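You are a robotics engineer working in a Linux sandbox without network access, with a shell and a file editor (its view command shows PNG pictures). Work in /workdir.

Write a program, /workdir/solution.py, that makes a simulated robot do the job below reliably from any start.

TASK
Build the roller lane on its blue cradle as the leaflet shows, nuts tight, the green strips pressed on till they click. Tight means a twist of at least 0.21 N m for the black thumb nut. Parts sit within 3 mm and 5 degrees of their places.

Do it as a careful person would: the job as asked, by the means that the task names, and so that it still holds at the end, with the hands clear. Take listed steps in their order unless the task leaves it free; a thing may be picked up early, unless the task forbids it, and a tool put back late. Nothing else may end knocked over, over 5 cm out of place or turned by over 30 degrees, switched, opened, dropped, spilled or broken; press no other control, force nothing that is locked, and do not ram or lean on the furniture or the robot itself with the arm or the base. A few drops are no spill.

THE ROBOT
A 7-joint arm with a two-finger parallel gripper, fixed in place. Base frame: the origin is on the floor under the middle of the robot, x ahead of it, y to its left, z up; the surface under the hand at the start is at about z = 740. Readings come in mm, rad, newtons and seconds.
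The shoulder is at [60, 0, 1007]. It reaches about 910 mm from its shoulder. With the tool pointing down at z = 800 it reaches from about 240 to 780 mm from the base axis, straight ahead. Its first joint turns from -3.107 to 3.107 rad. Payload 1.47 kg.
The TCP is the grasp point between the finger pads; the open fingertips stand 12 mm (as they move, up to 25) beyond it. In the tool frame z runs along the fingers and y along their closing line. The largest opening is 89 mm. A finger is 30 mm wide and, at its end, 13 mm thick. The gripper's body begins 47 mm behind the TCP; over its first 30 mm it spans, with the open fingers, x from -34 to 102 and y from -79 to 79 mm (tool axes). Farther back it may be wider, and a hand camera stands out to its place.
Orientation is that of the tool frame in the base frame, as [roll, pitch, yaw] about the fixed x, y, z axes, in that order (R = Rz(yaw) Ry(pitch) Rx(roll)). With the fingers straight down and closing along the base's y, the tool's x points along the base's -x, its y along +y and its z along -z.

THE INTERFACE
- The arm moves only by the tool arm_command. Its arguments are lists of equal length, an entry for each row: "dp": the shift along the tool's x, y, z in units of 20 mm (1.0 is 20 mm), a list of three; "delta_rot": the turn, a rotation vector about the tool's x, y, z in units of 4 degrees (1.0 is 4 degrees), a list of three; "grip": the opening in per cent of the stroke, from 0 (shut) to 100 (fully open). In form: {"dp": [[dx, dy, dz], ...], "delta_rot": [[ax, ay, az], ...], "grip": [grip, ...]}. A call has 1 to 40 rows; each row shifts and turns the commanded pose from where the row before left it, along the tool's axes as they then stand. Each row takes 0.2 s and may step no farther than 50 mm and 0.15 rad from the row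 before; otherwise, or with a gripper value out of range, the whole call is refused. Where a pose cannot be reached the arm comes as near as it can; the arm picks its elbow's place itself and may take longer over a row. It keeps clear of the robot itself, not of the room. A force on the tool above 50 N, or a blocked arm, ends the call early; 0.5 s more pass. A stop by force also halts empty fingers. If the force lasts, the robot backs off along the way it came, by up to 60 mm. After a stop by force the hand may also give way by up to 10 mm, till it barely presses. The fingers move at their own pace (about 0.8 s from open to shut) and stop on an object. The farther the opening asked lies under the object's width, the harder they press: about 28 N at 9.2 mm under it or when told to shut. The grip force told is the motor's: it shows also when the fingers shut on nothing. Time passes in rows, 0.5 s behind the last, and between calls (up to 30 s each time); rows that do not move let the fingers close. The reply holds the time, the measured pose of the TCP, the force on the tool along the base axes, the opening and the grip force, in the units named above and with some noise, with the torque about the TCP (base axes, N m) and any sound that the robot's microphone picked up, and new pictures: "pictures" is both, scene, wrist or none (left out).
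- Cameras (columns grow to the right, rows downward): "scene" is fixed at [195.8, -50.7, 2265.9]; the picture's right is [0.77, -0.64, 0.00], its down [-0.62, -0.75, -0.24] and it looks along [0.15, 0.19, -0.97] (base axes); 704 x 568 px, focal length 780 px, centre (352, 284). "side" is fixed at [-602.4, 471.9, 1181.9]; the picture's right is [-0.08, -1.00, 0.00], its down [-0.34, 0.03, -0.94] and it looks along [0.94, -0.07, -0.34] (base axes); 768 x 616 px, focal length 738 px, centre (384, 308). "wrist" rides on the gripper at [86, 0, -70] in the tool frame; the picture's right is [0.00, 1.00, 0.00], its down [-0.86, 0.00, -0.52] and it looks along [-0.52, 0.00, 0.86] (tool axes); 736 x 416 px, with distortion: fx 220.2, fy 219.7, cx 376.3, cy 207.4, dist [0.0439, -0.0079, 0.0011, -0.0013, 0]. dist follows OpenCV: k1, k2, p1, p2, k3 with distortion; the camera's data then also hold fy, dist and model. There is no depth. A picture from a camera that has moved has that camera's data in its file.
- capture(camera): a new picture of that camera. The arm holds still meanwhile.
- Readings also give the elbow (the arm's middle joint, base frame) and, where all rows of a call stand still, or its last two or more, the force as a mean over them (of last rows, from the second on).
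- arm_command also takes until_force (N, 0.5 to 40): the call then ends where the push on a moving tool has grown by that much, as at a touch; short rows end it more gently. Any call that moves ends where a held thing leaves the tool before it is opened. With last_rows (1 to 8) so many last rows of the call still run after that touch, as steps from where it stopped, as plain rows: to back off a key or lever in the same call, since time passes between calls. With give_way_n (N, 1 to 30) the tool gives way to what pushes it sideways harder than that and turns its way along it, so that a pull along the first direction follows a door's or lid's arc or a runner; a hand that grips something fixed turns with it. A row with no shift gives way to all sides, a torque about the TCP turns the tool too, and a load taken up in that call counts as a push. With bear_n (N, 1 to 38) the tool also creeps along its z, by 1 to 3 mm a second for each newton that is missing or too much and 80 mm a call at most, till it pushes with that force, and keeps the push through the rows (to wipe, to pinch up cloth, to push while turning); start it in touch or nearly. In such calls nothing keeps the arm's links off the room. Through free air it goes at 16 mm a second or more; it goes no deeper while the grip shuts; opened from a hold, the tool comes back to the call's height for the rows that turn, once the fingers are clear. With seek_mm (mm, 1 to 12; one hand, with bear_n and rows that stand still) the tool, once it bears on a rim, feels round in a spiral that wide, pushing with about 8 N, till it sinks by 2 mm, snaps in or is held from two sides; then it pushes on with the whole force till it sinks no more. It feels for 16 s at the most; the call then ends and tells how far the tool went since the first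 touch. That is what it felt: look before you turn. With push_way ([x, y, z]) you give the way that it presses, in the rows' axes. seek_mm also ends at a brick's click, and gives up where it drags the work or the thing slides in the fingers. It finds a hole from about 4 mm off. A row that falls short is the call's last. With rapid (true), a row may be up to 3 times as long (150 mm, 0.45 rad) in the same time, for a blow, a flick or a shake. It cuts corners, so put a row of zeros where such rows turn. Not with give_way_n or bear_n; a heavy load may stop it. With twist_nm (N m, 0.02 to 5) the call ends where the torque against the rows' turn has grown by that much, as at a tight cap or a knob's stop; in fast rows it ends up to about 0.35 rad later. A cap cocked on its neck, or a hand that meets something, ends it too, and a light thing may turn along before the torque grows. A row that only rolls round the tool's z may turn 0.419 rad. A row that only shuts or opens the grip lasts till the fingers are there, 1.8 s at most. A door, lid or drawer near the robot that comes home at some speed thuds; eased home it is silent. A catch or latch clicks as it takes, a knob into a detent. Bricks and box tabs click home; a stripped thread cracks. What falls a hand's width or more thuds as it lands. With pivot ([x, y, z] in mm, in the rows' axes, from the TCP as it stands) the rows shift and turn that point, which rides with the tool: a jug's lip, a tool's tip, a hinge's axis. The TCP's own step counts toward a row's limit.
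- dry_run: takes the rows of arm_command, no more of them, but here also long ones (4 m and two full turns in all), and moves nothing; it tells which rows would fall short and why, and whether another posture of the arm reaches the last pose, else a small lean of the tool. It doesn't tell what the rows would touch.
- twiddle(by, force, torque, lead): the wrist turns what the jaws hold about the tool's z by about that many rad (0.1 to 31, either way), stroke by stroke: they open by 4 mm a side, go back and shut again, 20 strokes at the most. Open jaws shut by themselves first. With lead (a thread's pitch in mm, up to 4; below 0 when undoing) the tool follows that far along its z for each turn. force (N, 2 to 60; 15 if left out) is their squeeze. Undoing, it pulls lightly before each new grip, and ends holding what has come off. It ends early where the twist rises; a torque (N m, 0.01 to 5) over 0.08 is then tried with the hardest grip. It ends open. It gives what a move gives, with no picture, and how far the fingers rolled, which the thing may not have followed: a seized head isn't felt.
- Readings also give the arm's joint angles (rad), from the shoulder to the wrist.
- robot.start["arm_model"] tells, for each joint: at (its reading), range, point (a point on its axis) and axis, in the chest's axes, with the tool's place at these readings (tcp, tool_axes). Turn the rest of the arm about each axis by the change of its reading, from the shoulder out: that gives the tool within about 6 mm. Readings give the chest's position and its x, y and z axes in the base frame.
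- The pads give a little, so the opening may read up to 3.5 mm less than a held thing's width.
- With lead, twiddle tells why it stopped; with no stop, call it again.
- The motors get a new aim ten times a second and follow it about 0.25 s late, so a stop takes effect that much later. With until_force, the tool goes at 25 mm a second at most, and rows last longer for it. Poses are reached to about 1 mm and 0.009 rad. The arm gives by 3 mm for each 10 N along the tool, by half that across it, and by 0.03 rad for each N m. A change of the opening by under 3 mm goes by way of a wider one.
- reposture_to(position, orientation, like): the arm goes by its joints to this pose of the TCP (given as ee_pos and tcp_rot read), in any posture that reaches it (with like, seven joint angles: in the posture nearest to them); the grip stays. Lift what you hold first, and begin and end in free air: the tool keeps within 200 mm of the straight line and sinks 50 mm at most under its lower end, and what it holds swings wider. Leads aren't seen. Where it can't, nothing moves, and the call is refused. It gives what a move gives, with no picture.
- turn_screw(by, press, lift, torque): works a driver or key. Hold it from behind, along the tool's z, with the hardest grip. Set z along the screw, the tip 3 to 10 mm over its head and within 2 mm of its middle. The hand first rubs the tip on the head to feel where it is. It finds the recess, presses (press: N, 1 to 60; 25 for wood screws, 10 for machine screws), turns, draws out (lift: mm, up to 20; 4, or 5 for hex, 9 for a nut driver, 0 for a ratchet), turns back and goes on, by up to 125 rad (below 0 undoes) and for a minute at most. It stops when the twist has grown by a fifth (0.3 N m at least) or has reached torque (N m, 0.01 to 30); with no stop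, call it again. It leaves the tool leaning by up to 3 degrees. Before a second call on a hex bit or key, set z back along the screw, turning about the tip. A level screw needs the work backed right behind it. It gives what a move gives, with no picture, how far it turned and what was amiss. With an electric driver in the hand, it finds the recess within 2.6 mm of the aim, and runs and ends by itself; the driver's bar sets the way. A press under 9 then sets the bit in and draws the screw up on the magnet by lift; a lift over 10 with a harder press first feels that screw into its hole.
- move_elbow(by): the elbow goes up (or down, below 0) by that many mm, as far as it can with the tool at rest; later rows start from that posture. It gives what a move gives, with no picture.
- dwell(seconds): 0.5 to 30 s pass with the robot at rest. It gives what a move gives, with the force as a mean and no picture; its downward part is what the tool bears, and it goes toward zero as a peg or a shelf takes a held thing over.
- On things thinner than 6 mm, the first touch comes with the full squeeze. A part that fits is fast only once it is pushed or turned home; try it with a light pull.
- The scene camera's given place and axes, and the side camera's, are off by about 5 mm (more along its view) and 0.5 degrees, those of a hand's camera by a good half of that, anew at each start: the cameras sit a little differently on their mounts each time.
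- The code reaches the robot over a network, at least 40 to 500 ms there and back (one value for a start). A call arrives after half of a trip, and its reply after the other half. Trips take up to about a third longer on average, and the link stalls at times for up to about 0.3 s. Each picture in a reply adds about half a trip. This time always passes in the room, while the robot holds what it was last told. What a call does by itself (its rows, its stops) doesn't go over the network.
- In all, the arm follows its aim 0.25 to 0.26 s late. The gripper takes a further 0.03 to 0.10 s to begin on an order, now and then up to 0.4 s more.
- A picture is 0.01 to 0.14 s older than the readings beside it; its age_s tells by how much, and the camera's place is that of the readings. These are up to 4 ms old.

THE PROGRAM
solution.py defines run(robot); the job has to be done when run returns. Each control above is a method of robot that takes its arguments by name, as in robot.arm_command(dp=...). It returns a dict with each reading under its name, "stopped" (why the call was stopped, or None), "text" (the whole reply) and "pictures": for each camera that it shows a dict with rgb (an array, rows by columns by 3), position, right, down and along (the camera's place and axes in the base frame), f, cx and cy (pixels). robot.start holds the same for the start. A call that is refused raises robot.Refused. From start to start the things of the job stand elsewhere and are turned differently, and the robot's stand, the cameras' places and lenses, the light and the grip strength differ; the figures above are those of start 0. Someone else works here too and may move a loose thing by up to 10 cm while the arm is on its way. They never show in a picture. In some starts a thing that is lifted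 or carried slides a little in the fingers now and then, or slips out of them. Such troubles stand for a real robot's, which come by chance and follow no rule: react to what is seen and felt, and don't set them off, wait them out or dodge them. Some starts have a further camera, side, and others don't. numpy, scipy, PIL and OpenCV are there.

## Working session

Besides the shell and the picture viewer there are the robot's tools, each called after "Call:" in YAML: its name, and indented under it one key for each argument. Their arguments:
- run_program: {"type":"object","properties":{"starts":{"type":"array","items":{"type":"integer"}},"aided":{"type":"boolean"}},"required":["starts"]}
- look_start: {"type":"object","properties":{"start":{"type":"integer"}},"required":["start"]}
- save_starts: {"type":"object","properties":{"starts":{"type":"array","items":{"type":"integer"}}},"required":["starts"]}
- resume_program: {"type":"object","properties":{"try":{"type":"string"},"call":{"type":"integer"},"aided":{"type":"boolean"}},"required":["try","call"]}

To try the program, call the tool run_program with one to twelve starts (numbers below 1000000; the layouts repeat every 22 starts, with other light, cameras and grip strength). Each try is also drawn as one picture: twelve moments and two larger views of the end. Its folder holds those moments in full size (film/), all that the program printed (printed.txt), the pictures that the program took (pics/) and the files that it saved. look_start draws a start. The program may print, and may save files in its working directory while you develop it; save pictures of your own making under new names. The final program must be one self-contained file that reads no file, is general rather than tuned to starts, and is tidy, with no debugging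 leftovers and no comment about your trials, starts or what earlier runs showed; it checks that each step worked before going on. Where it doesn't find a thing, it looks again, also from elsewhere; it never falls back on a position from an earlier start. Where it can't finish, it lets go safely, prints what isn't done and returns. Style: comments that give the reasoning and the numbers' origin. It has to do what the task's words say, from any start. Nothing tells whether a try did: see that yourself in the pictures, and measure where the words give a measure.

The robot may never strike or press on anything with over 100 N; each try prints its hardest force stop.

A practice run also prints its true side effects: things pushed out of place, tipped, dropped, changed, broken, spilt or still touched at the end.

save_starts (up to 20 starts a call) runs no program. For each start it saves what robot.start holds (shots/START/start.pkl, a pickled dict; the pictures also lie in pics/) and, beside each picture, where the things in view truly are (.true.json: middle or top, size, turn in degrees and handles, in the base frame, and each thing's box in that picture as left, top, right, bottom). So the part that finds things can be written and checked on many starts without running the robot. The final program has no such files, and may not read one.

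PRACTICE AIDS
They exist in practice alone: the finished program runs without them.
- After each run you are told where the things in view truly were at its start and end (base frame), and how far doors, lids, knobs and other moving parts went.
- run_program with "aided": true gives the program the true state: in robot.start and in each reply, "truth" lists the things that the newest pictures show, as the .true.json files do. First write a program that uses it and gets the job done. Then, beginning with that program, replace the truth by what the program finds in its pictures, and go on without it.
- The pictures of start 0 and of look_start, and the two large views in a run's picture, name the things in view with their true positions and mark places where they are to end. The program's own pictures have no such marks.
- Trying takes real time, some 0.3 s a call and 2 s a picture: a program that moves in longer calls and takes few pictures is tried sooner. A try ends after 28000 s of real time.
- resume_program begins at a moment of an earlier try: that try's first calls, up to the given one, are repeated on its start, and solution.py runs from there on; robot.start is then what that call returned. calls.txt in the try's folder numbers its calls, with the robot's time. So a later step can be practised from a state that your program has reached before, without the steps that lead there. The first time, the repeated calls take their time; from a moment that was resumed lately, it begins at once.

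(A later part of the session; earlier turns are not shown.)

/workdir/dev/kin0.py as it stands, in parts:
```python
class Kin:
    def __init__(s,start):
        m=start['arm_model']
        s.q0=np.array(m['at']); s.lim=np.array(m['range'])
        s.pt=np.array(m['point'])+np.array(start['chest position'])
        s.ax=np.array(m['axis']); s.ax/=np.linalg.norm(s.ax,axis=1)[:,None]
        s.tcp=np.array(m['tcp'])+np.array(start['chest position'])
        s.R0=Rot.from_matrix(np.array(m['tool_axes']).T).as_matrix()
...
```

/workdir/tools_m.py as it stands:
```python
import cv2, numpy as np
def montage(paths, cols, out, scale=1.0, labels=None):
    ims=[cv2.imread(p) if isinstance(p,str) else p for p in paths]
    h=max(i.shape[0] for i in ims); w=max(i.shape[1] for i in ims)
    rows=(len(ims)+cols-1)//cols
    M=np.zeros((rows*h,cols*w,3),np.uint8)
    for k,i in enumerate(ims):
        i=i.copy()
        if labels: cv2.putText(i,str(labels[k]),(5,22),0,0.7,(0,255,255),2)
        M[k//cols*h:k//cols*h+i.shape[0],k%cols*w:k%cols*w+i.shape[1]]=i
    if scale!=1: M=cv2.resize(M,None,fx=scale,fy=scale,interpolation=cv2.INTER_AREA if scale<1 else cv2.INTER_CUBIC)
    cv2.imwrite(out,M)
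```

View /workdir/tmp/m1.png

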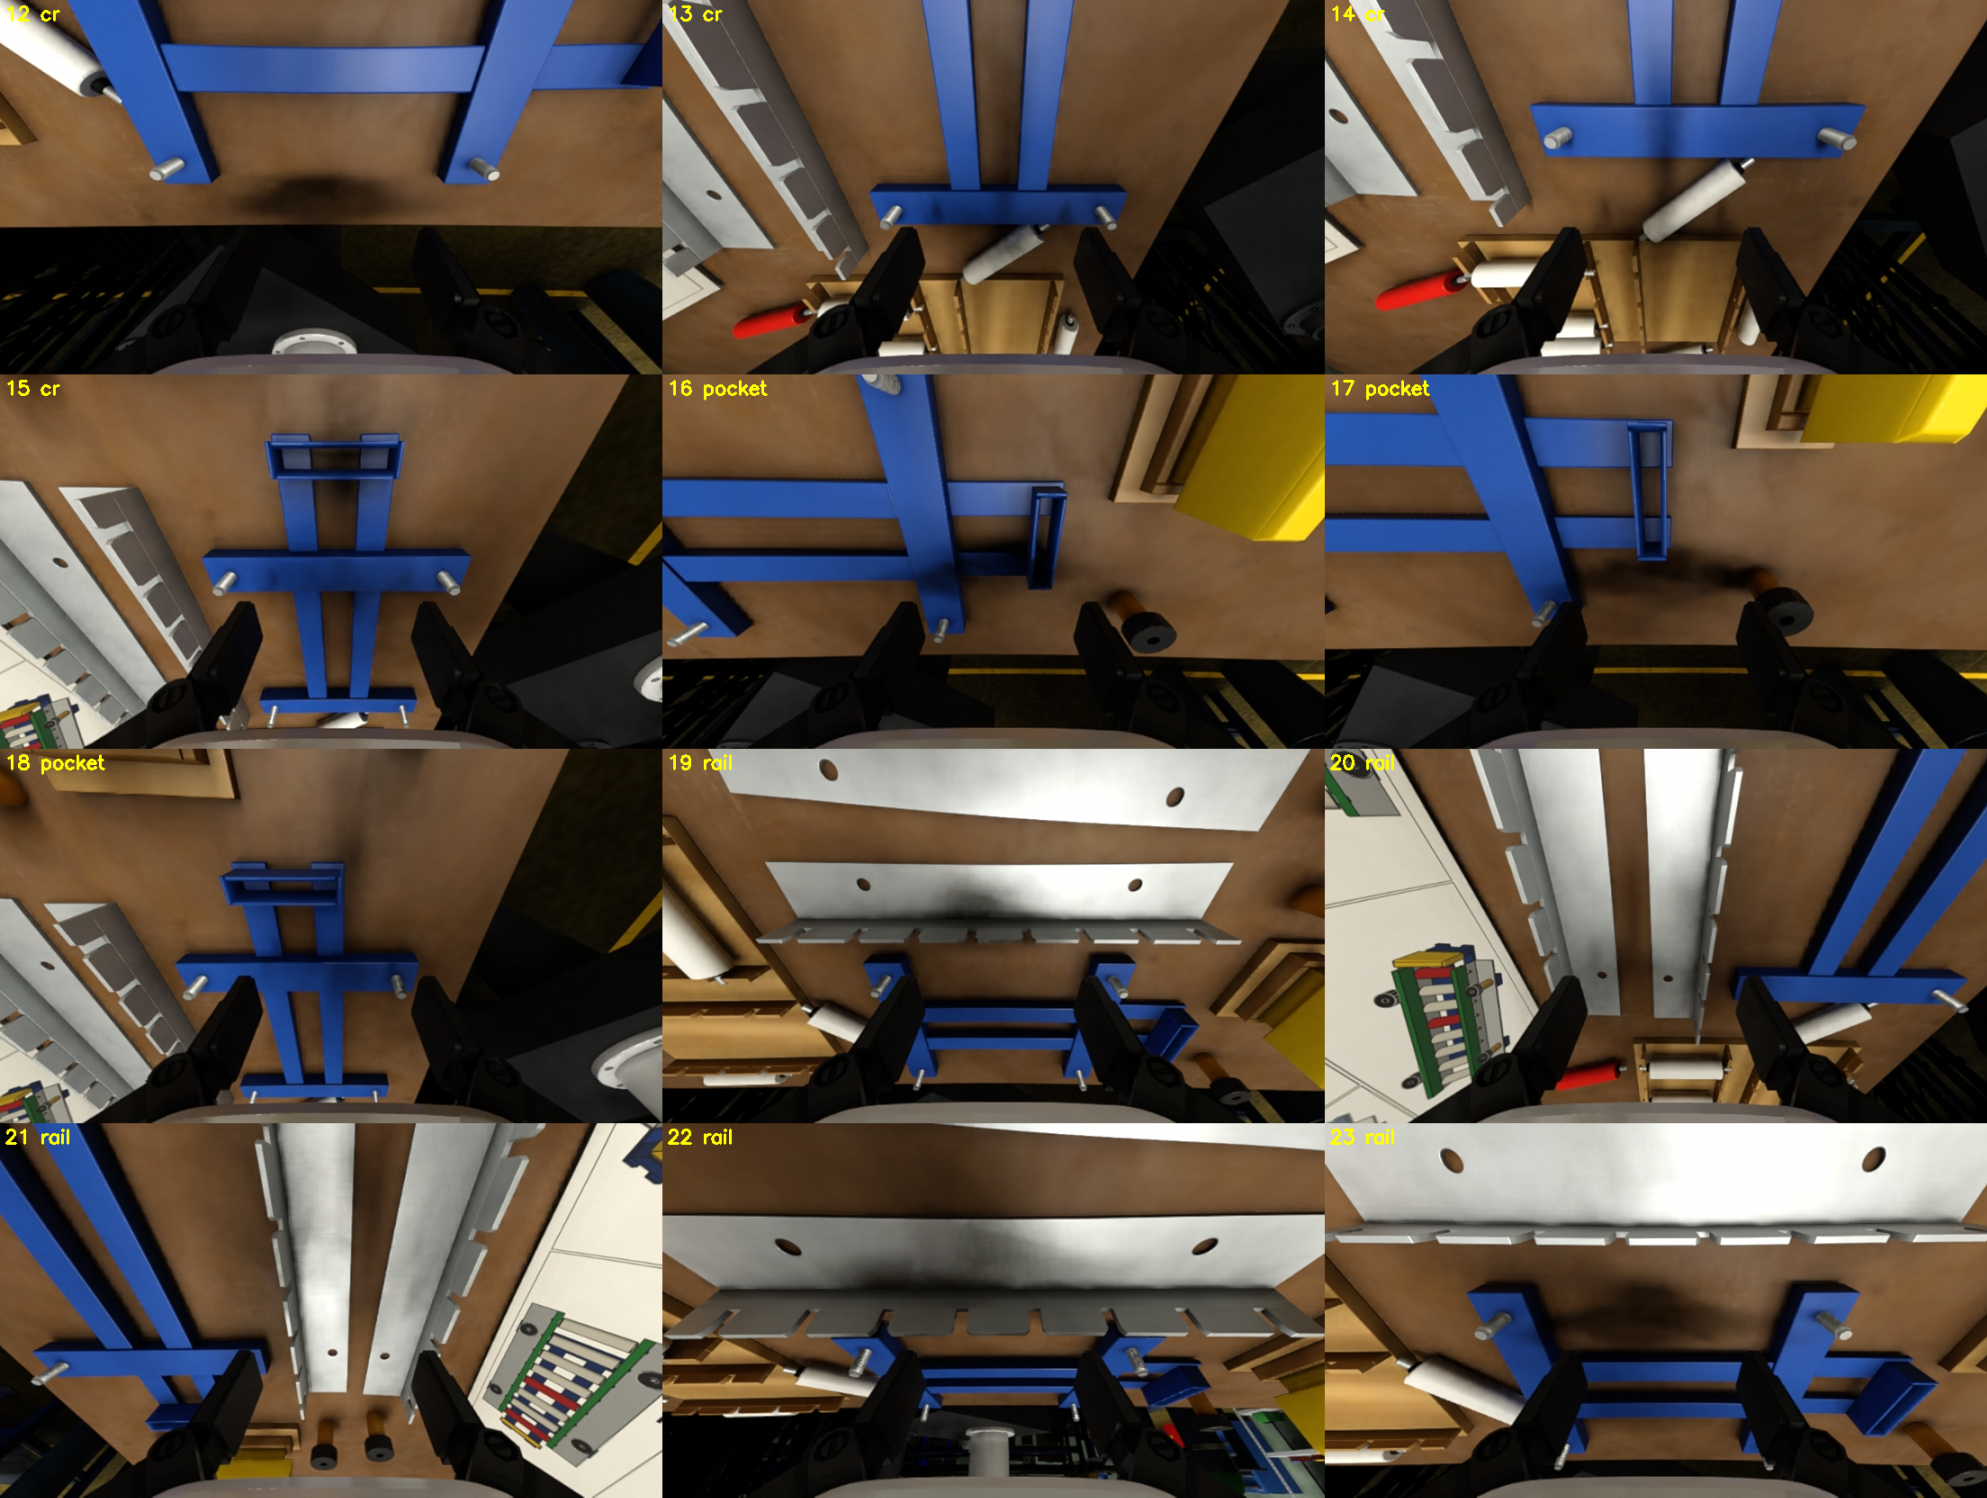

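View /workdir/tmp/m2.png

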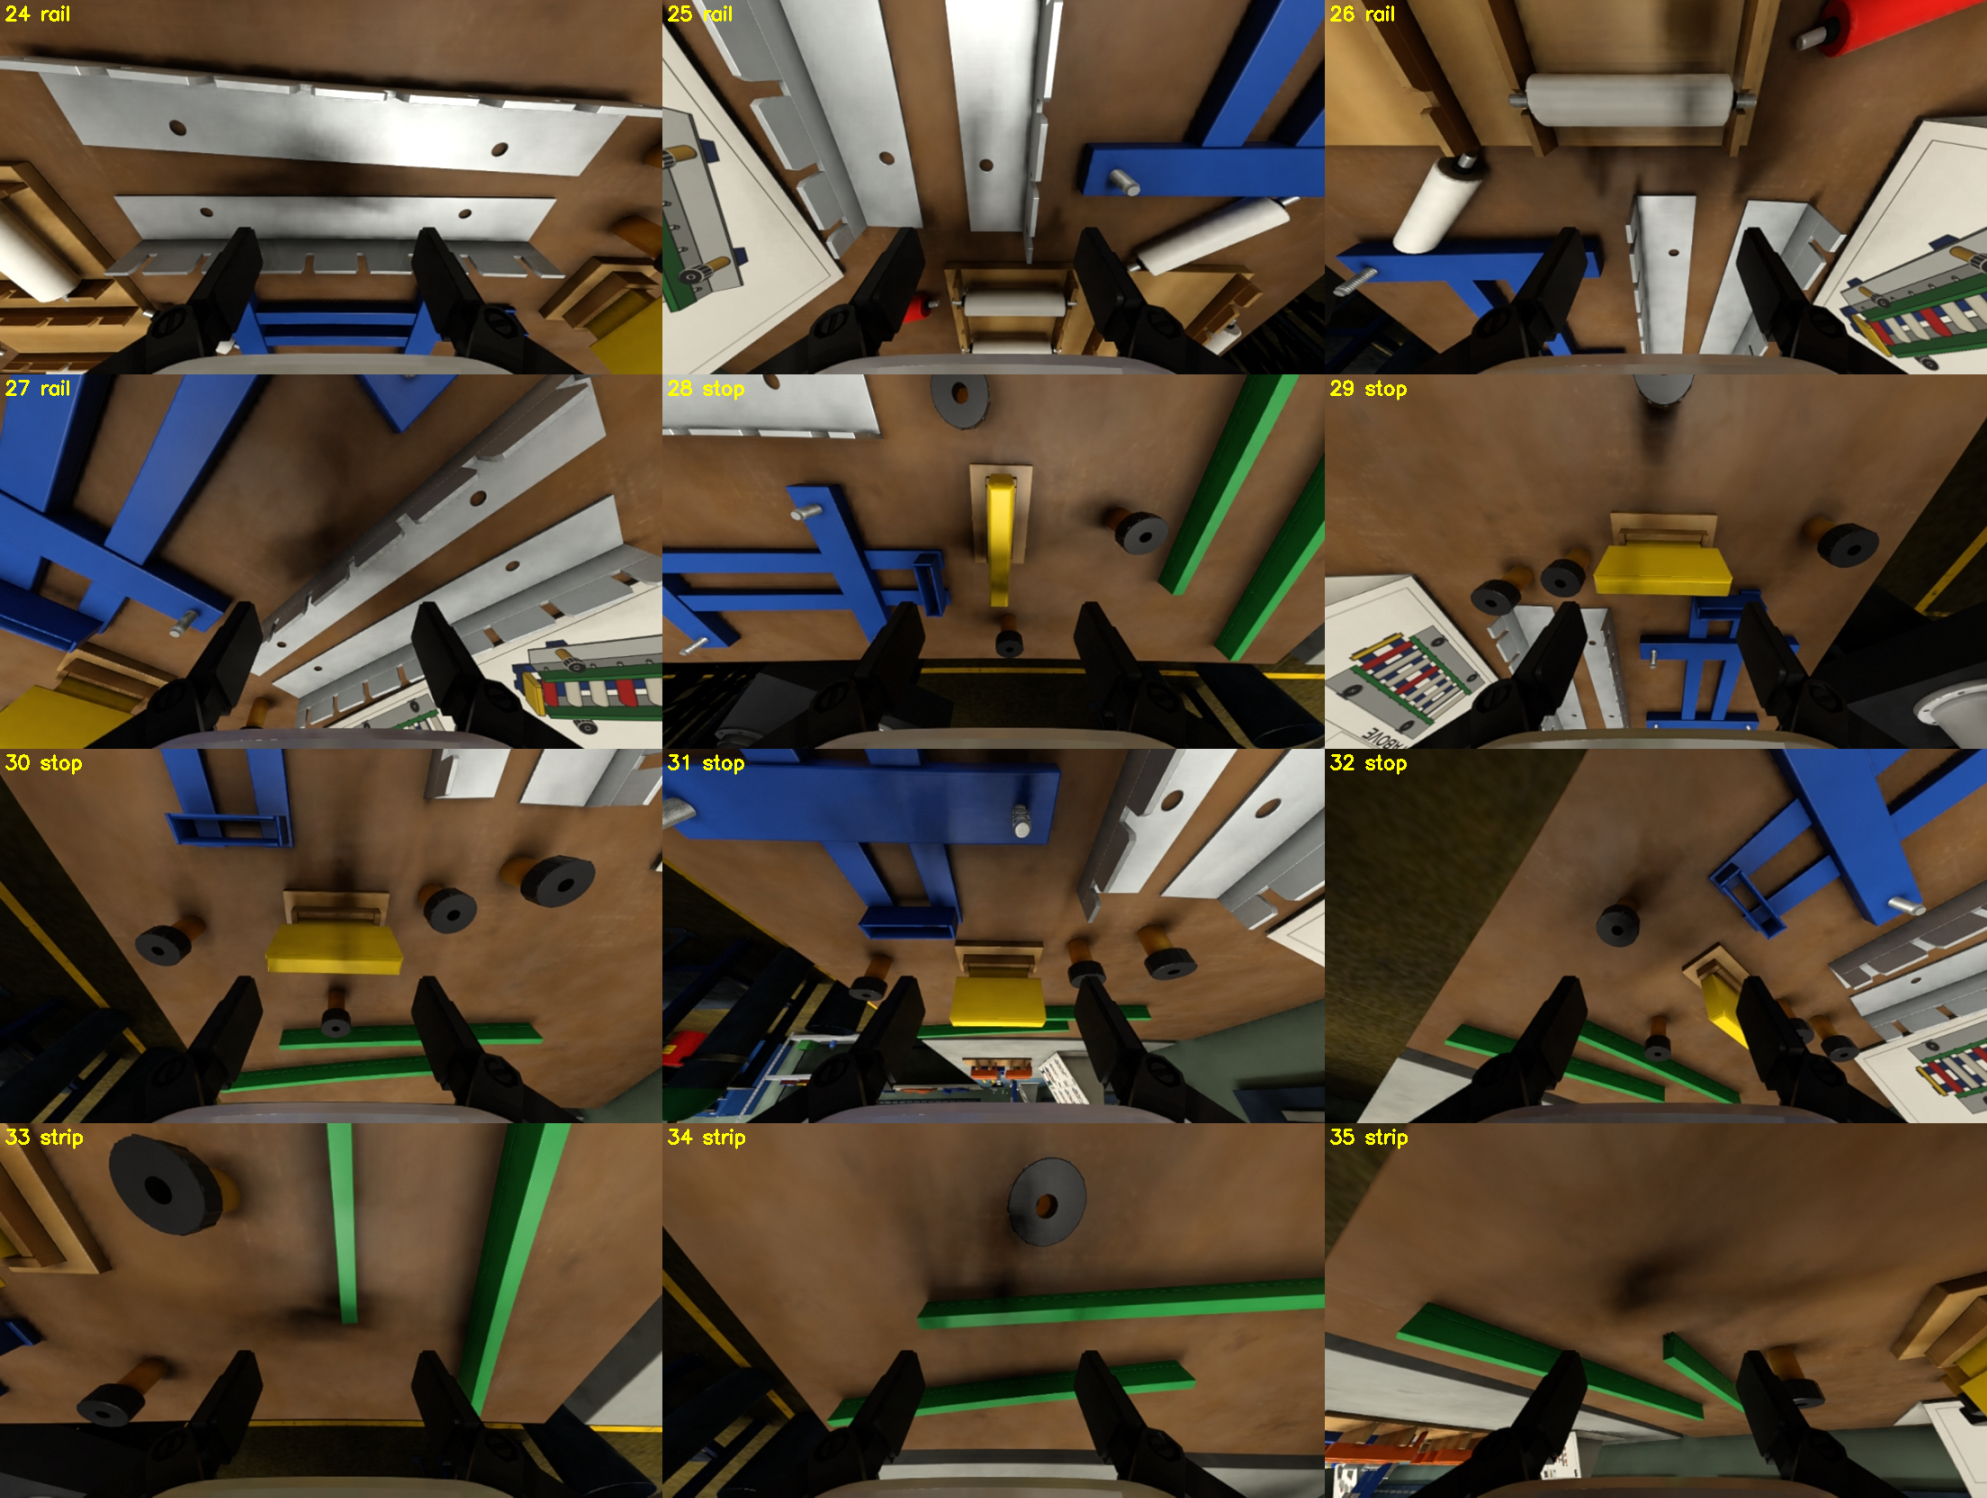

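View /workdir/tmp/m3.png

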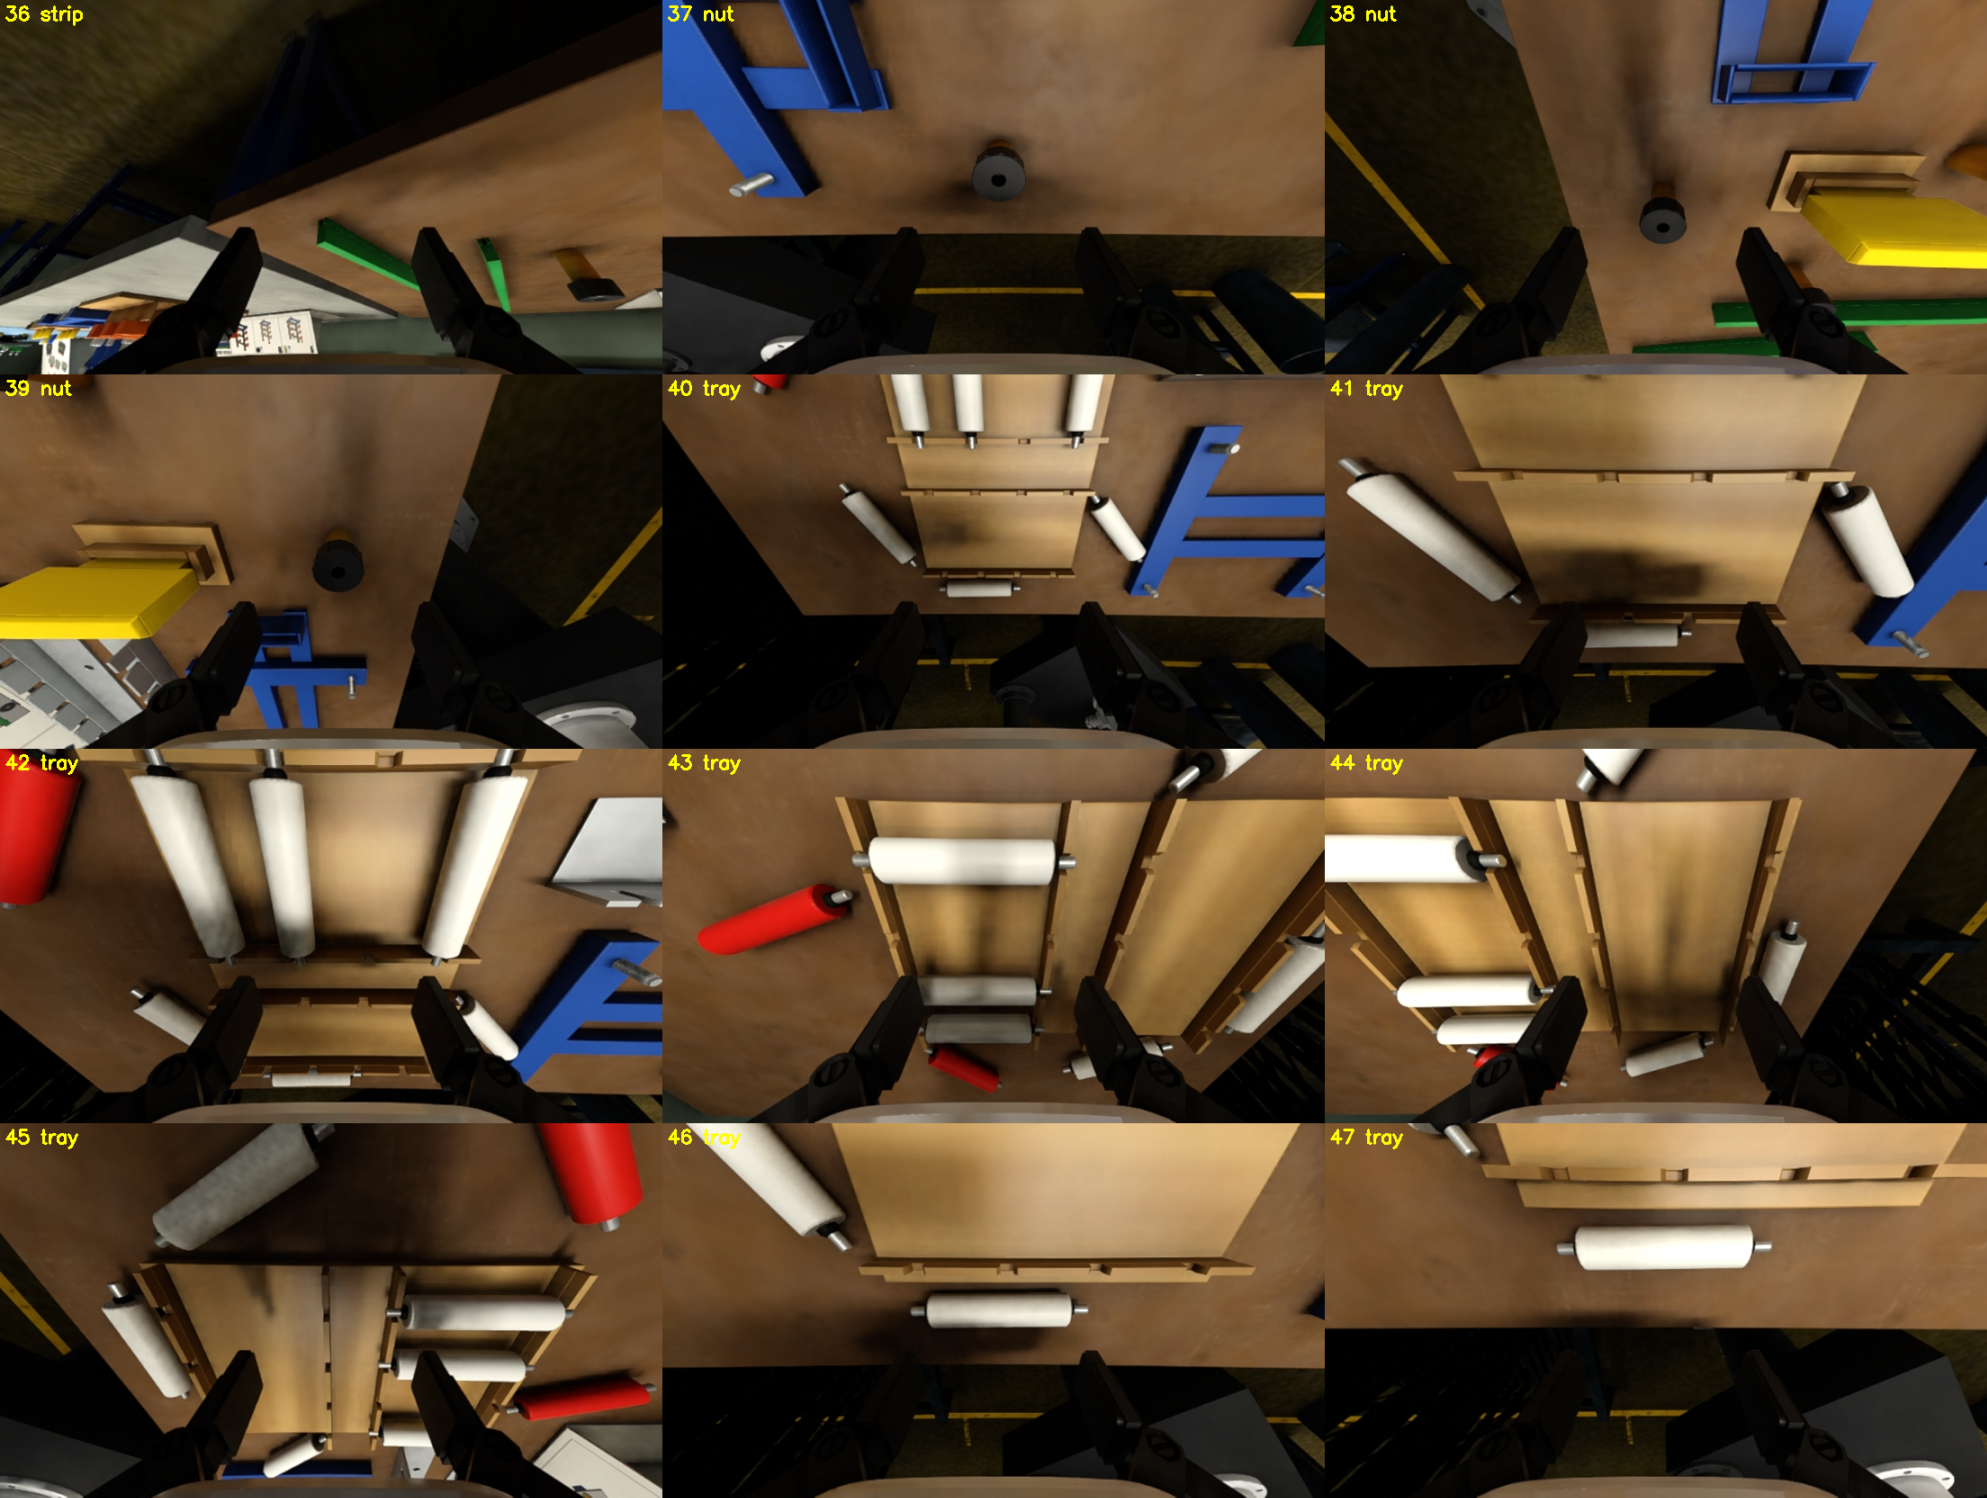

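```bash
cd /workdir && cat > dev/ortho.py <<'E'
import numpy as np, cv2, pickle
from scipy.spatial.transform import Rotation as Rot
def cam(v,d=np.zeros(6)):
    p=v['pic']; R=np.array([p['right'],p['down'],p['along']]).T
    R=Rot.from_matrix(R).as_matrix()
    return np.array(p['position'])+R@d[:3], R@Rot.from_rotvec(d[3:]).as_matrix()
def proj(v,X,d=np.zeros(6)):
    c,R=cam(v,d); p=v['pic']; Y=(X-c)@R
    x,y=Y[...,0]/Y[...,2],Y[...,1]/Y[...,2]; r=x*x+y*y; k1,k2,p1,p2,k3=p['dist']
    g=1+k1*r+k2*r*r
    u=x*g+2*p1*x*y+p2*(r+2*x*x); w=y*g+p1*(r+2*y*y)+2*p2*x*y
    o=np.stack([u*p['f']+p['cx'],w*p['fy']+p['cy']],-1); o[(r>4)|(Y[...,2]<0)]=-99
    return o
def ortho(v,O,A,B,ra,rb,s,d=np.zeros(6),grid=10):
    a=np.arange(ra[0],ra[1],1/s); b=np.arange(rb[1],rb[0],-1/s)
    X=O+a[None,:,None]*A+b[:,None,None]*B
    uv=proj(v,X,d).astype(np.float32)
    im=cv2.remap(np.ascontiguousarray(v['pic']['rgb'][...,::-1]),uv[...,0],uv[...,1],cv2.INTER_CUBIC)
    im=(255*(im/255.)**0.7).astype(np.uint8)
    ov=im.copy()
    for x in range(int(np.ceil(ra[0]/grid))*grid,ra[1],grid):
        u=int(round((x-ra[0])*s)); cv2.line(ov,(u,0),(u,im.shape[0]),(255,255,255),1); cv2.putText(im,str(x),(u+1,12),0,0.38,(0,255,255),1)
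    for y in range(int(np.ceil(rb[0]/grid))*grid,rb[1],grid):
        u=int(round((rb[1]-y)*s)); cv2.line(ov,(0,u),(im.shape[1],u),(255,255,255),1); cv2.putText(im,str(y),(0,u-2),0,0.38,(0,255,255),1)
    return cv2.addWeighted(im,0.75,ov,0.25,0)
E
python3 - <<'E'
import sys; sys.path.insert(0,'dev')
from ortho import *
from scipy.optimize import least_squares
V=pickle.load(open('runs/006_start0/views.pkl','rb'))
# feature based hand-eye on the bench plane: match ortho patches
ya=np.radians(-45);A=np.array([np.cos(ya),np.sin(ya),0]);B=np.array([-A[1],A[0],0]);O=np.array([387,235,740.])
ims=[ortho(V[i],O+[0,0,z],A,B,(-170,170),(-110,110),2.8,grid=20) for i,z in [(0,15),(1,15),(2,15),(7,15)]]
from tools_m import montage
montage(ims,2,'tmp/a.png')
E
```

```text
(no output)
```

View /workdir/tmp/a.png

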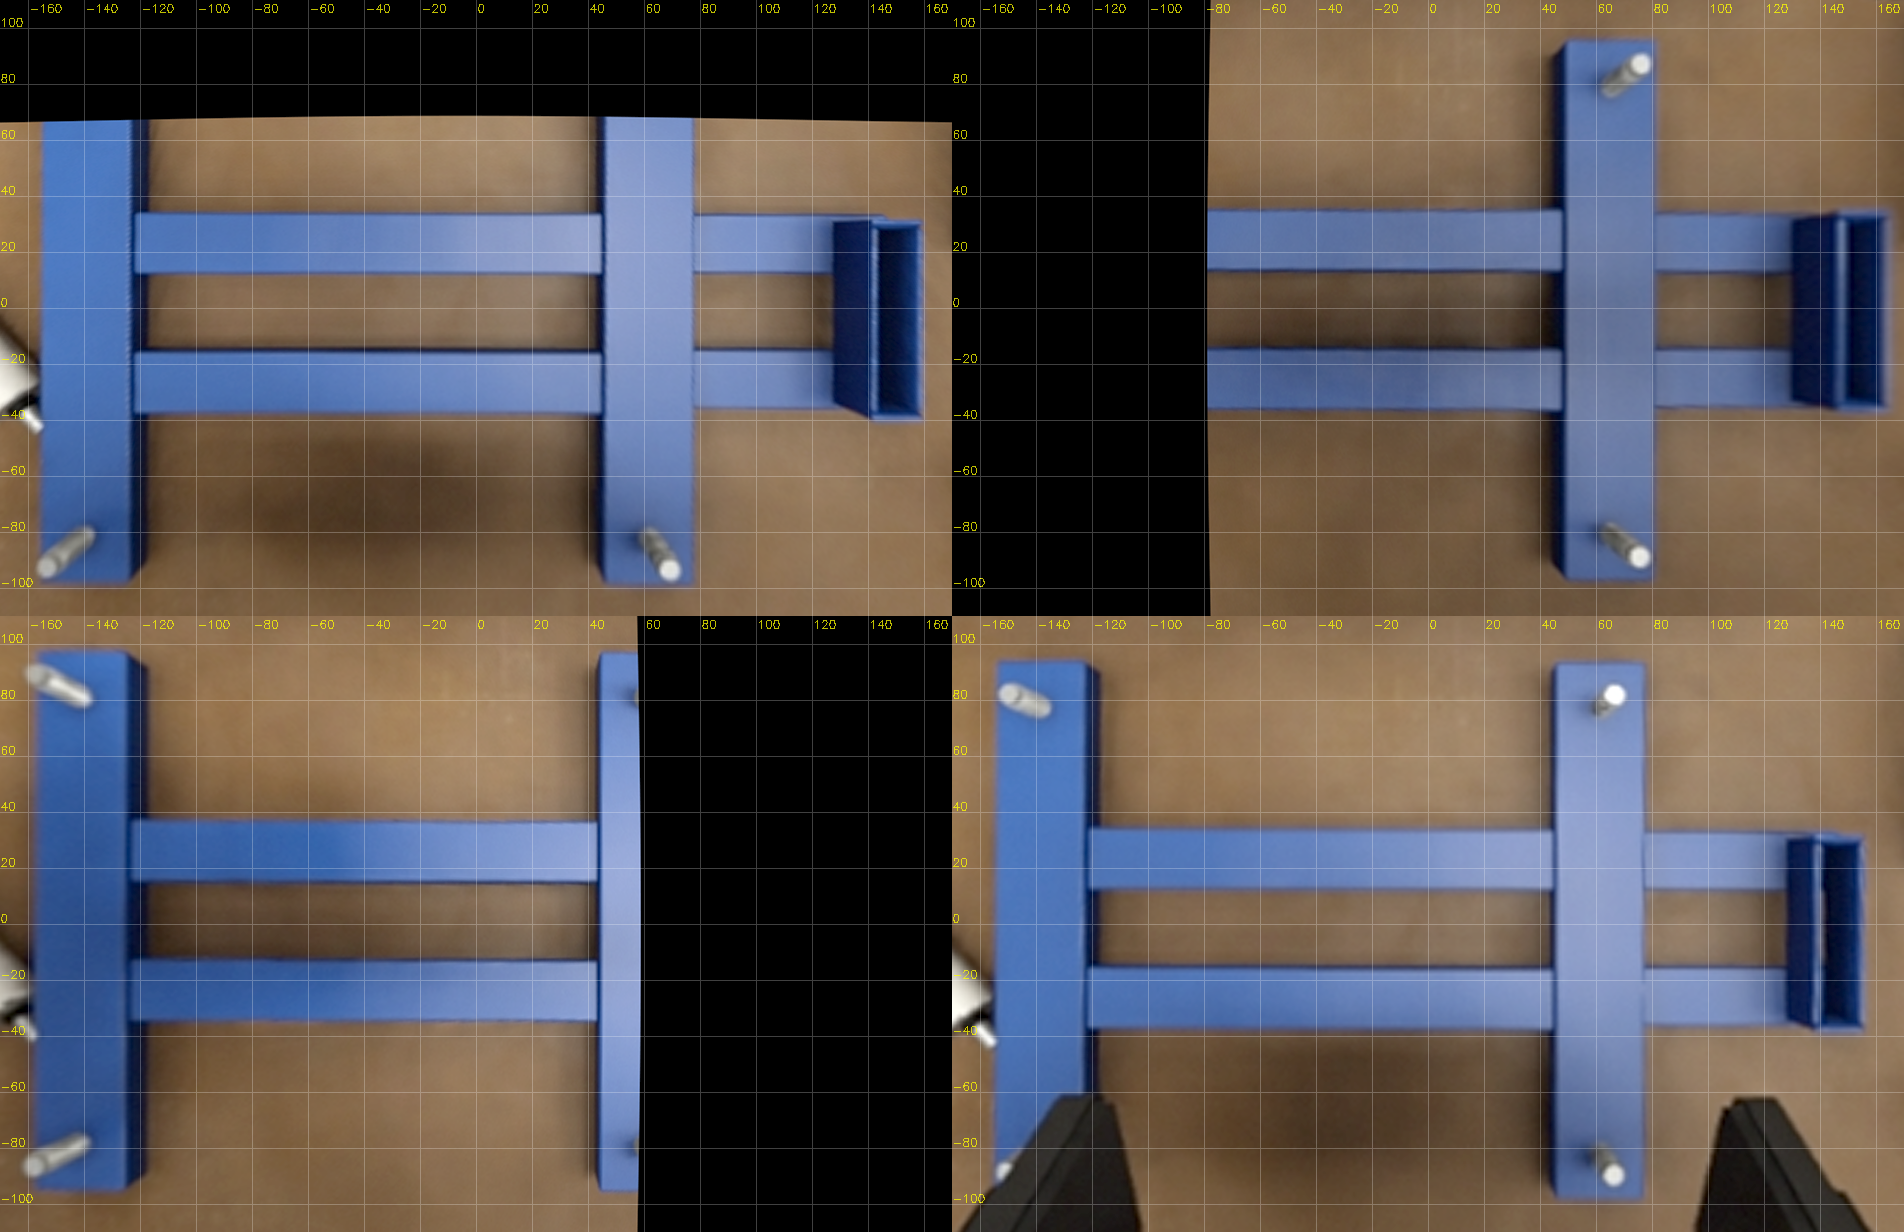

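```bash
mkdir -p /workdir/src && cd /workdir && cat > src/10_geom.py <<'E'
# ---------------------------------------------------------------- geometry

UP = np.array([0.0, 0.0, 1.0])


def frame(p=(0, 0, 0), R=None):
    T = np.eye(4)
    T[:3, 3] = p
    if R is not None:
        T[:3, :3] = R
    return T


def spin(axis, degrees):
    """A turn about the x, y or z axis (0, 1, 2), as a frame."""
    return frame(R=Rotation.from_rotvec(np.eye(3)[axis] * np.radians(degrees)).as_matrix())


def shift(x=0.0, y=0.0, z=0.0):
    return frame((x, y, z))


def inv(T):
    return frame(-T[:3, :3].T @ T[:3, 3], T[:3, :3].T)


def apply(T, points):
    return np.asarray(points, float) @ T[:3, :3].T + T[:3, 3]


def unit(v):
    v = np.asarray(v, float)
    return v / np.maximum(np.linalg.norm(v, axis=-1, keepdims=True), 1e-9)


def nudged(T, d):
    """T shifted by d[:3] and turned by d[3:], both in its own axes."""
    return T @ frame(d[:3], Rotation.from_rotvec(d[3:]).as_matrix())


def heading(v):
    return np.degrees(np.arctan2(v[1], v[0]))


def angle_between(A, B):
    return np.degrees(Rotation.from_matrix(A[:3, :3].T @ B[:3, :3]).magnitude())


def lifted(T, dz):
    return shift(z=dz) @ T


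class Shape:
    """A part made of boxes and cylinders, with points sampled along its edges.

    A box is (x0, x1, y0, y1, z0, z1), a cylinder (axis, centre, radius, from, to) and a hole the
    rim (centre, radius) in a face that looks up.  The first `painted` solids, boxes before
    cylinders, have the part's colour; only their outline is sought by colour."""

    def __init__(self, colour, boxes=(), cylinders=(), holes=(), painted=None, step=4.0):
        self.colour, self.step = colour, step
        self.boxes = [np.array(b, float).reshape(3, 2) for b in boxes]
        self.cylinders = [(a, np.array(c, float), r, lo, hi) for a, c, r, lo, hi in cylinders]
        count = len(self.boxes) + len(self.cylinders)
        self.painted = np.arange(count + 1) < (count if painted is None else painted)
        self.painted[-1] = True                       # holes carry the index -1
        self.planes, self.corners, rows = [], [], []
        eye = np.eye(3)
        for k, b in enumerate(self.boxes):
            self.planes.append((np.vstack([-eye, eye]), np.r_[-b[:, 0], b[:, 1]]))
            self.corners.append(np.array(list(itertools.product(*b))))
            for a, i, j in itertools.product(range(3), (0, 1), (0, 1)):
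                u, v = (a + 1) % 3, (a + 2) % 3
                for s in self._along(*b[a]):
                    rows.append(np.r_[eye[a] * s + eye[u] * b[u, i] + eye[v] * b[v, j], eye[a],
                                      eye[u] * (2 * i - 1), eye[v] * (2 * j - 1), k])
        for k, (a, c, r, lo, hi) in enumerate(self.cylinders, len(self.boxes)):
            ring = self._ring(a, 16)
            self.planes.append((np.vstack([ring, -eye[a], eye[a]]),
                                np.r_[ring @ c + 0.97 * r, -lo, hi]))
            self.corners.append(np.vstack([c + r * ring + eye[a] * s for s in (lo, hi)]))
            for n, (s, sign) in itertools.product(self._ring(a, 32 if r > 6 else 12), ((lo, -1), (hi, 1))):
                rows.append(np.r_[c + r * n + eye[a] * s, np.cross(eye[a], n), n, sign * eye[a], k])
        for c, r in holes:
            rows += [np.r_[c + r * n, np.cross(UP, n), -n, UP, -1] for n in self._ring(2, 16)]
        rows = np.array(rows)
        # An edge that lies in or on another solid of the part is only a seam.
        seam = np.zeros(len(rows), bool)
        for k, (n, d) in enumerate(self.planes):
            seam |= (rows[:, :3] @ n.T <= d + 0.05).all(1) & (rows[:, 12] != k) & (rows[:, 12] >= 0)
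        self.edges = rows[~seam]
        self.hull = np.vstack(self.corners)

    def _along(self, lo, hi):
        n = int((hi - lo) / self.step + 0.37)
        return lo + (np.arange(n) + 0.5) * (hi - lo) / max(n, 1)

    @staticmethod
    def _ring(axis, n):
        t = (np.arange(n) + 0.5) * 2 * np.pi / n
        return np.roll(np.c_[np.zeros(n), np.cos(t), np.sin(t)], axis, axis=1)

    def hides(self, eye, points, margin=0.0):
        """Which points the part hides from the eye (all in the part's frame)."""
        hidden = np.zeros(len(points), bool)
        ray = points - eye
        reach = 1 - 0.3 / np.linalg.norm(ray, axis=1)
        for n, d in self.planes:
            speed = ray @ n.T
            speed[np.abs(speed) < 1e-9] = 1e-9
            t = (d + margin - 0.02 - n @ eye) / speed
            enter = np.where(speed < 0, t, 0.0).max(1)
            leave = np.where(speed > 0, t, 1.0).min(1)
            hidden |= enter < np.minimum(leave, reach)
        return hidden

    def seen_edges(self, eye):
        """Edge points that face the eye: place, tangent, outward way, and whether on the painted outline."""
        e = self.edges
        to_eye = eye - e[:, :3]
        a, b = (e[:, 6:9] * to_eye).sum(1) > 0, (e[:, 9:12] * to_eye).sum(1) > 0
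        parts = [np.c_[e[:, :6], e[:, 6:9] + e[:, 9:12], (a ^ b) & self.painted[e[:, 12].astype(int)]][a | b]]
        for k, (axis, c, r, lo, hi) in enumerate(self.cylinders, len(self.boxes)):
            t = np.eye(3)[axis]
            w = (eye - c) * (1 - t)
            cos = r / max(np.linalg.norm(w), r)
            for side in (-1, 1):
                n = cos * unit(w) + side * np.sqrt(1 - cos * cos) * np.cross(t, unit(w))
                parts += [np.r_[c + r * n + t * s, t, n, self.painted[k]][None] for s in self._along(lo, hi)]
        e = np.vstack(parts)
        e = e[~self.hides(eye, e[:, :3])]
        return e[:, :3], e[:, 3:6], e[:, 6:9], e[:, 9] > 0
E
cat > dev/hdr.py <<'E'
import itertools, pickle, sys, time
import cv2
import numpy as np
from scipy.spatial.transform import Rotation
E
cat > dev/meas.py <<'E'
exec(open('dev/hdr.py').read()); exec(open('src/10_geom.py').read())
from scipy.optimize import least_squares
from tools_m import montage
def tip(w): return 25.2-52.6+np.sqrt(52.6**2-((w-20)/2)**2)
class View:
    def __init__(s,v):
        p=v['pic']; s.pic=p; s.rgb=p['rgb'].astype(np.float32)
        s.given=frame(p['position'],Rotation.from_matrix(np.array([p['right'],p['down'],p['along']]).T).as_matrix())
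        s.tool=frame(v['p'],v['R']); s.w=v['w']
        g=np.zeros(s.rgb.shape[:2],np.uint8)
        cv2.fillPoly(g,[np.array([[262,246],[288,246],[298,296],[250,390],[500,390],[452,296],[462,246],[490,246],[560,330],[680,416],[70,416],[190,330]])],1)
        s.mask=g
    def cam(s,m): return nudged(s.given,m)
    def project(s,X,m,K=np.zeros(5)):
        p=s.pic; Y=apply(inv(s.cam(m)),X)
        x,y=Y[...,0]/Y[...,2],Y[...,1]/Y[...,2]; r=x*x+y*y; k1,k2,p1,p2,k3=p['dist']
        g=1+(k1+K[3])*r+(k2+K[4])*r*r
        u=x*g+2*p1*x*y+p2*(r+2*x*x); w=y*g+p1*(r+2*y*y)+2*p2*x*y
        o=np.stack([u*(p['f']+K[0])+p['cx']+K[1],w*(p['fy']+K[0])+p['cy']+K[2]],-1); o[(r>4)|(Y[...,2]<5)]=-99
        return o
def search(v,uv,n,L):
    s=np.arange(-L-1,L+1.01,0.25)
    pts=(uv[:,None]+n[:,None]*s[None,:,None]).astype(np.float32)
    I=cv2.remap(v.rgb,pts[...,0],pts[...,1],cv2.INTER_CUBIC)
    g=np.linalg.norm(I[:,4:]-I[:,:-4],axis=2); s=s[2:-2]
    k=(g*np.exp(-0.5*(s/L)**2))[:,2:-2].argmax(1)+2; i=np.arange(len(k))
    for _ in range(2):
        k=np.clip(k+(g[i,np.minimum(k+1,len(s)-1)]>g[i,k])*1-(g[i,k-1]>g[i,k])*1,2,len(s)-3)
    a,b,c=g[i,k-2],g[i,k],g[i,k+2]
    off=np.clip(0.5*(a-c)/np.minimum(a-2*b+c,-1e-6),-1,1)*0.5
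    ok=(b>8)&(b>=a)&(b>=c)
    return s[k]+off,ok,b
def fit(views,build,par,free,m,K=np.zeros(5),freem=False,freeK=False,Ls=(5,4,3,2,1.5,1.5),maxd=260,pr=True):
    """par: dict incl. x,y,z,yaw"""
    par=dict(par); m=m.copy();K=K.copy()
    def T(par): return frame((par['x'],par['y'],par['z']))@spin(2,par['yaw'])@spin(1,par.get('pitch',0))
    for L in Ls:
        sh=build(par); rows=[];R=[];W=[];VI=[]
        shs={}
        for k in free:
            q=dict(par);q[k]+=1e-3; shs[k]=(build(q) if k not in('x','y','z','yaw','pitch') else sh,T(q))
        for vi,v in enumerate(views):
            eye=apply(inv(T(par)),v.cam(m)[:3,3])
            P,Tn,O,sil=sh.seen_edges(eye)
            X=apply(T(par),P); uv=v.project(X,m,K); t=v.project(apply(T(par),P+0.1*Tn),m,K)-uv
            n=unit(np.c_[t[:,1],-t[:,0]])
            ok=(uv[:,0]>8)&(uv[:,0]<728)&(uv[:,1]>8)&(uv[:,1]<408)&(np.linalg.norm(P-eye,axis=1)<maxd)
            ok[ok]&=v.mask[uv[ok,1].astype(int),uv[ok,0].astype(int)]==0
            # drop edges with a parallel neighbour
            if ok.sum()<5: continue
            d=uv[None]-uv[:,None]; dn=np.abs((d*n[:,None]).sum(2)); dt=np.linalg.norm(d,axis=2)
            d3=P[None]-P[:,None]; off3=np.linalg.norm(d3-(d3*Tn[:,None]).sum(2)[...,None]*Tn[:,None],axis=2)
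            near=((dn<2.6)&(dt<6)&(np.abs(n@n.T)>0.9)&(off3>1.2)&(np.abs((d3*Tn[:,None]).sum(2))<max(3,0)+off3)).any(1)
            ok&=~near
            if ok.sum()<5: continue
            s,good,b=search(v,uv[ok],n[ok],L)
            J=[]
            bad=False
            for k in free:
                sh2,T2=shs[k]; P2=sh2.seen_edges(eye)[0] if sh2 is not sh else P
                if len(P2)!=len(P):
                    from scipy.spatial import cKDTree
                    dd,ii=cKDTree(P2).query(P); P2=np.where(dd[:,None]<0.01,P2[ii],P)
                J.append(((v.project(apply(T2,P2),m,K)-uv)*n).sum(1)[ok]/1e-3)
            if freem:
                for k in range(6):
                    e=1e-3 if k<3 else 1e-5; m2=m.copy();m2[k]+=e
                    J.append(((v.project(X,m2,K)-uv)*n).sum(1)[ok]/e)
            if freeK:
                for k in range(5):
                    K2=K.copy();K2[k]+=1e-5
                    J.append(((v.project(X,m,K2)-uv)*n).sum(1)[ok]/1e-5)
            rows.append(np.array(J).T[good]);R.append(s[good]);W.append(np.minimum(b[good]/40,1));VI+= [vi]*good.sum()
        J=np.vstack(rows);r=np.concatenate(R);w0=np.concatenate(W);d=np.zeros(J.shape[1])
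        for it in range(12):
            e=r-J@d; w=w0/(1+(e/(L*0.25))**2)**2
            H=J.T@(J*w[:,None])+1e-2*np.eye(len(d)); d=np.linalg.solve(H,J.T@(w*r))
        for i,k in enumerate(free): par[k]+=d[i]
        i=len(free)
        if freem: m+=d[i:i+6]; i+=6
        if freeK: K+=d[i:]
    sd=np.sqrt(np.diag(np.linalg.inv(H)))*0.3
    if pr:
        print('n',len(r),'mad',np.median(np.abs(e)).round(3),' '.join(f'{k}={par[k]:.2f}({sd[i]:.2f})' for i,k in enumerate(free)))
        if freem: print('mount',m[:3].round(2),np.degrees(m[3:]).round(3),'K',K.round(4))
    return par,m,K
def overlay(v,sh,T,m,s=3,K=np.zeros(5),crop=True):
    eye=apply(inv(T),v.cam(m)[:3,3]); P,Tn,O,sil=sh.seen_edges(eye); uv=v.project(apply(T,P),m,K)
    im=cv2.resize((255*(v.rgb[...,::-1]/255)**0.75).astype(np.uint8),None,fx=s,fy=s,interpolation=cv2.INTER_CUBIC)
    q=((uv+0.5)*s-0.5)
    for (x,y),o in zip(q,sil): cv2.circle(im,(int(x*16),int(y*16)),16,(0,255,255) if o else (255,0,255),-1,cv2.LINE_AA,4)
    if crop:
        q=q[(uv>0).all(1)&(uv[:,0]<736)&(uv[:,1]<416)]
        lo=np.maximum(q.min(0)-30,0).astype(int);hi=(q.max(0)+30).astype(int); im=im[lo[1]:hi[1],lo[0]:hi[0]]
    return im
def TT(par): return frame((par['x'],par['y'],par['z']))@spin(2,par['yaw'])@spin(1,par.get('pitch',0))
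E
cat > dev/m1.py <<'E'
import sys; sys.path.insert(0,'.')
exec(open('dev/meas.py').read())
V=[View(v) for v in pickle.load(open('runs/006_start0/views.pkl','rb'))]
def cradle(p,full=False):
    B=[(s*p['cx']-p['cw'],s*p['cx']+p['cw'],-p['cl'],p['cl'],0,p['ch']) for s in(-1,1)]
    B+=[(-100,p['le'],*sorted((s*p['li'],s*p['lo'])),0,p['lh']) for s in(-1,1)]
    B+=[(p['p0'],p['p1'],-p['pw'],p['pw'],p['pb'],p['ph'])]
    C=[(2,(a*p['sx'],b*p['sy'],0),p['sr'],p['ch'],p['sh']) for a in(-1,1) for b in(-1,1)]
    return Shape('blue',B,C,painted=5)
p=dict(x=387-37*.7071,y=235+37*.7071,z=740,yaw=-45,cx=100,cw=16,cl=96,ch=12,le=190,li=14,lo=36,lh=8,p0=172,p1=188,pw=35,pb=8,ph=30,sx=100,sy=80,sr=4,sh=35)
m=np.zeros(6)
vs=V[:19]
p,m,K=fit(vs,cradle,p,['x','y','z','yaw','ch','lh'],m,freem=True,Ls=(6,5,4,3))
allp=['x','y','z','yaw','cx','cw','cl','ch','le','li','lo','lh','p0','p1','pw','ph','sx','sy','sr','sh']
p,m,K=fit(vs,cradle,p,allp,m,freem=True,Ls=(4,3,2,1.5,1.5))
p2,m2,K2=fit(vs,cradle,p,allp,m,freem=True,freeK=True,Ls=(1.5,1.5))
pickle.dump((p,m),open('tmp/cr.pkl','wb'))
montage([overlay(V[i],cradle(p),TT(p),m,2.5,crop=False)[:800] for i in (16,15)],1,'tmp/a.png')
E
time python3 dev/m1.py
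```

```text
n 5836 mad 0.681 x=360.20(0.01) y=262.22(0.01) z=739.17(0.05) yaw=-45.07(0.01) ch=16.57(0.03) lh=12.90(0.04)
mount [ 1.05 -1.98 -1.56] [ 0.06   0.02  -0.087] K [0. 0. 0. 0. 0.]
n 5685 mad 0.291 x=360.47(0.01) y=262.07(0.01) z=743.27(0.06) yaw=-44.99(0.01) cx=100.06(0.01) cw=15.67(0.01) cl=95.74(0.03) ch=13.14(0.04) le=188.92(0.04) li=14.46(0.01) lo=35.18(0.01) lh=11.73(0.06) p0=171.12(0.02) p1=186.26(0.03) pw=33.28(0.03) ph=26.05(0.06) sx=100.04(0.02) sy=79.04(0.02) sr=3.92(0.02) sh=31.48(0.06)
mount [ 1.2  -1.76 -1.18] [ 0.006 -0.034 -0.168] K [0. 0. 0. 0. 0.]
n 5679 mad 0.28 x=360.46(0.01) y=262.11(0.01) z=743.35(0.07) yaw=-44.97(0.01) cx=100.09(0.01) cw=15.70(0.01) cl=95.69(0.03) ch=13.05(0.04) le=188.93(0.05) li=14.48(0.01) lo=35.23(0.01) lh=11.69(0.06) p0=171.12(0.02) p1=186.27(0.03) pw=33.28(0.03) ph=26.05(0.06) sx=100.03(0.03) sy=78.98(0.03) sr=3.95(0.02) sh=31.47(0.06)
mount [ 1.24 -1.69 -1.42] [ 0.133 -0.044 -0.167] K [ 7.201e-01  2.200e-02 -4.357e-01 -1.400e-03  1.000e-04]
real	2m39.474s
user	1m25.982s
sys	0m42.916s
```

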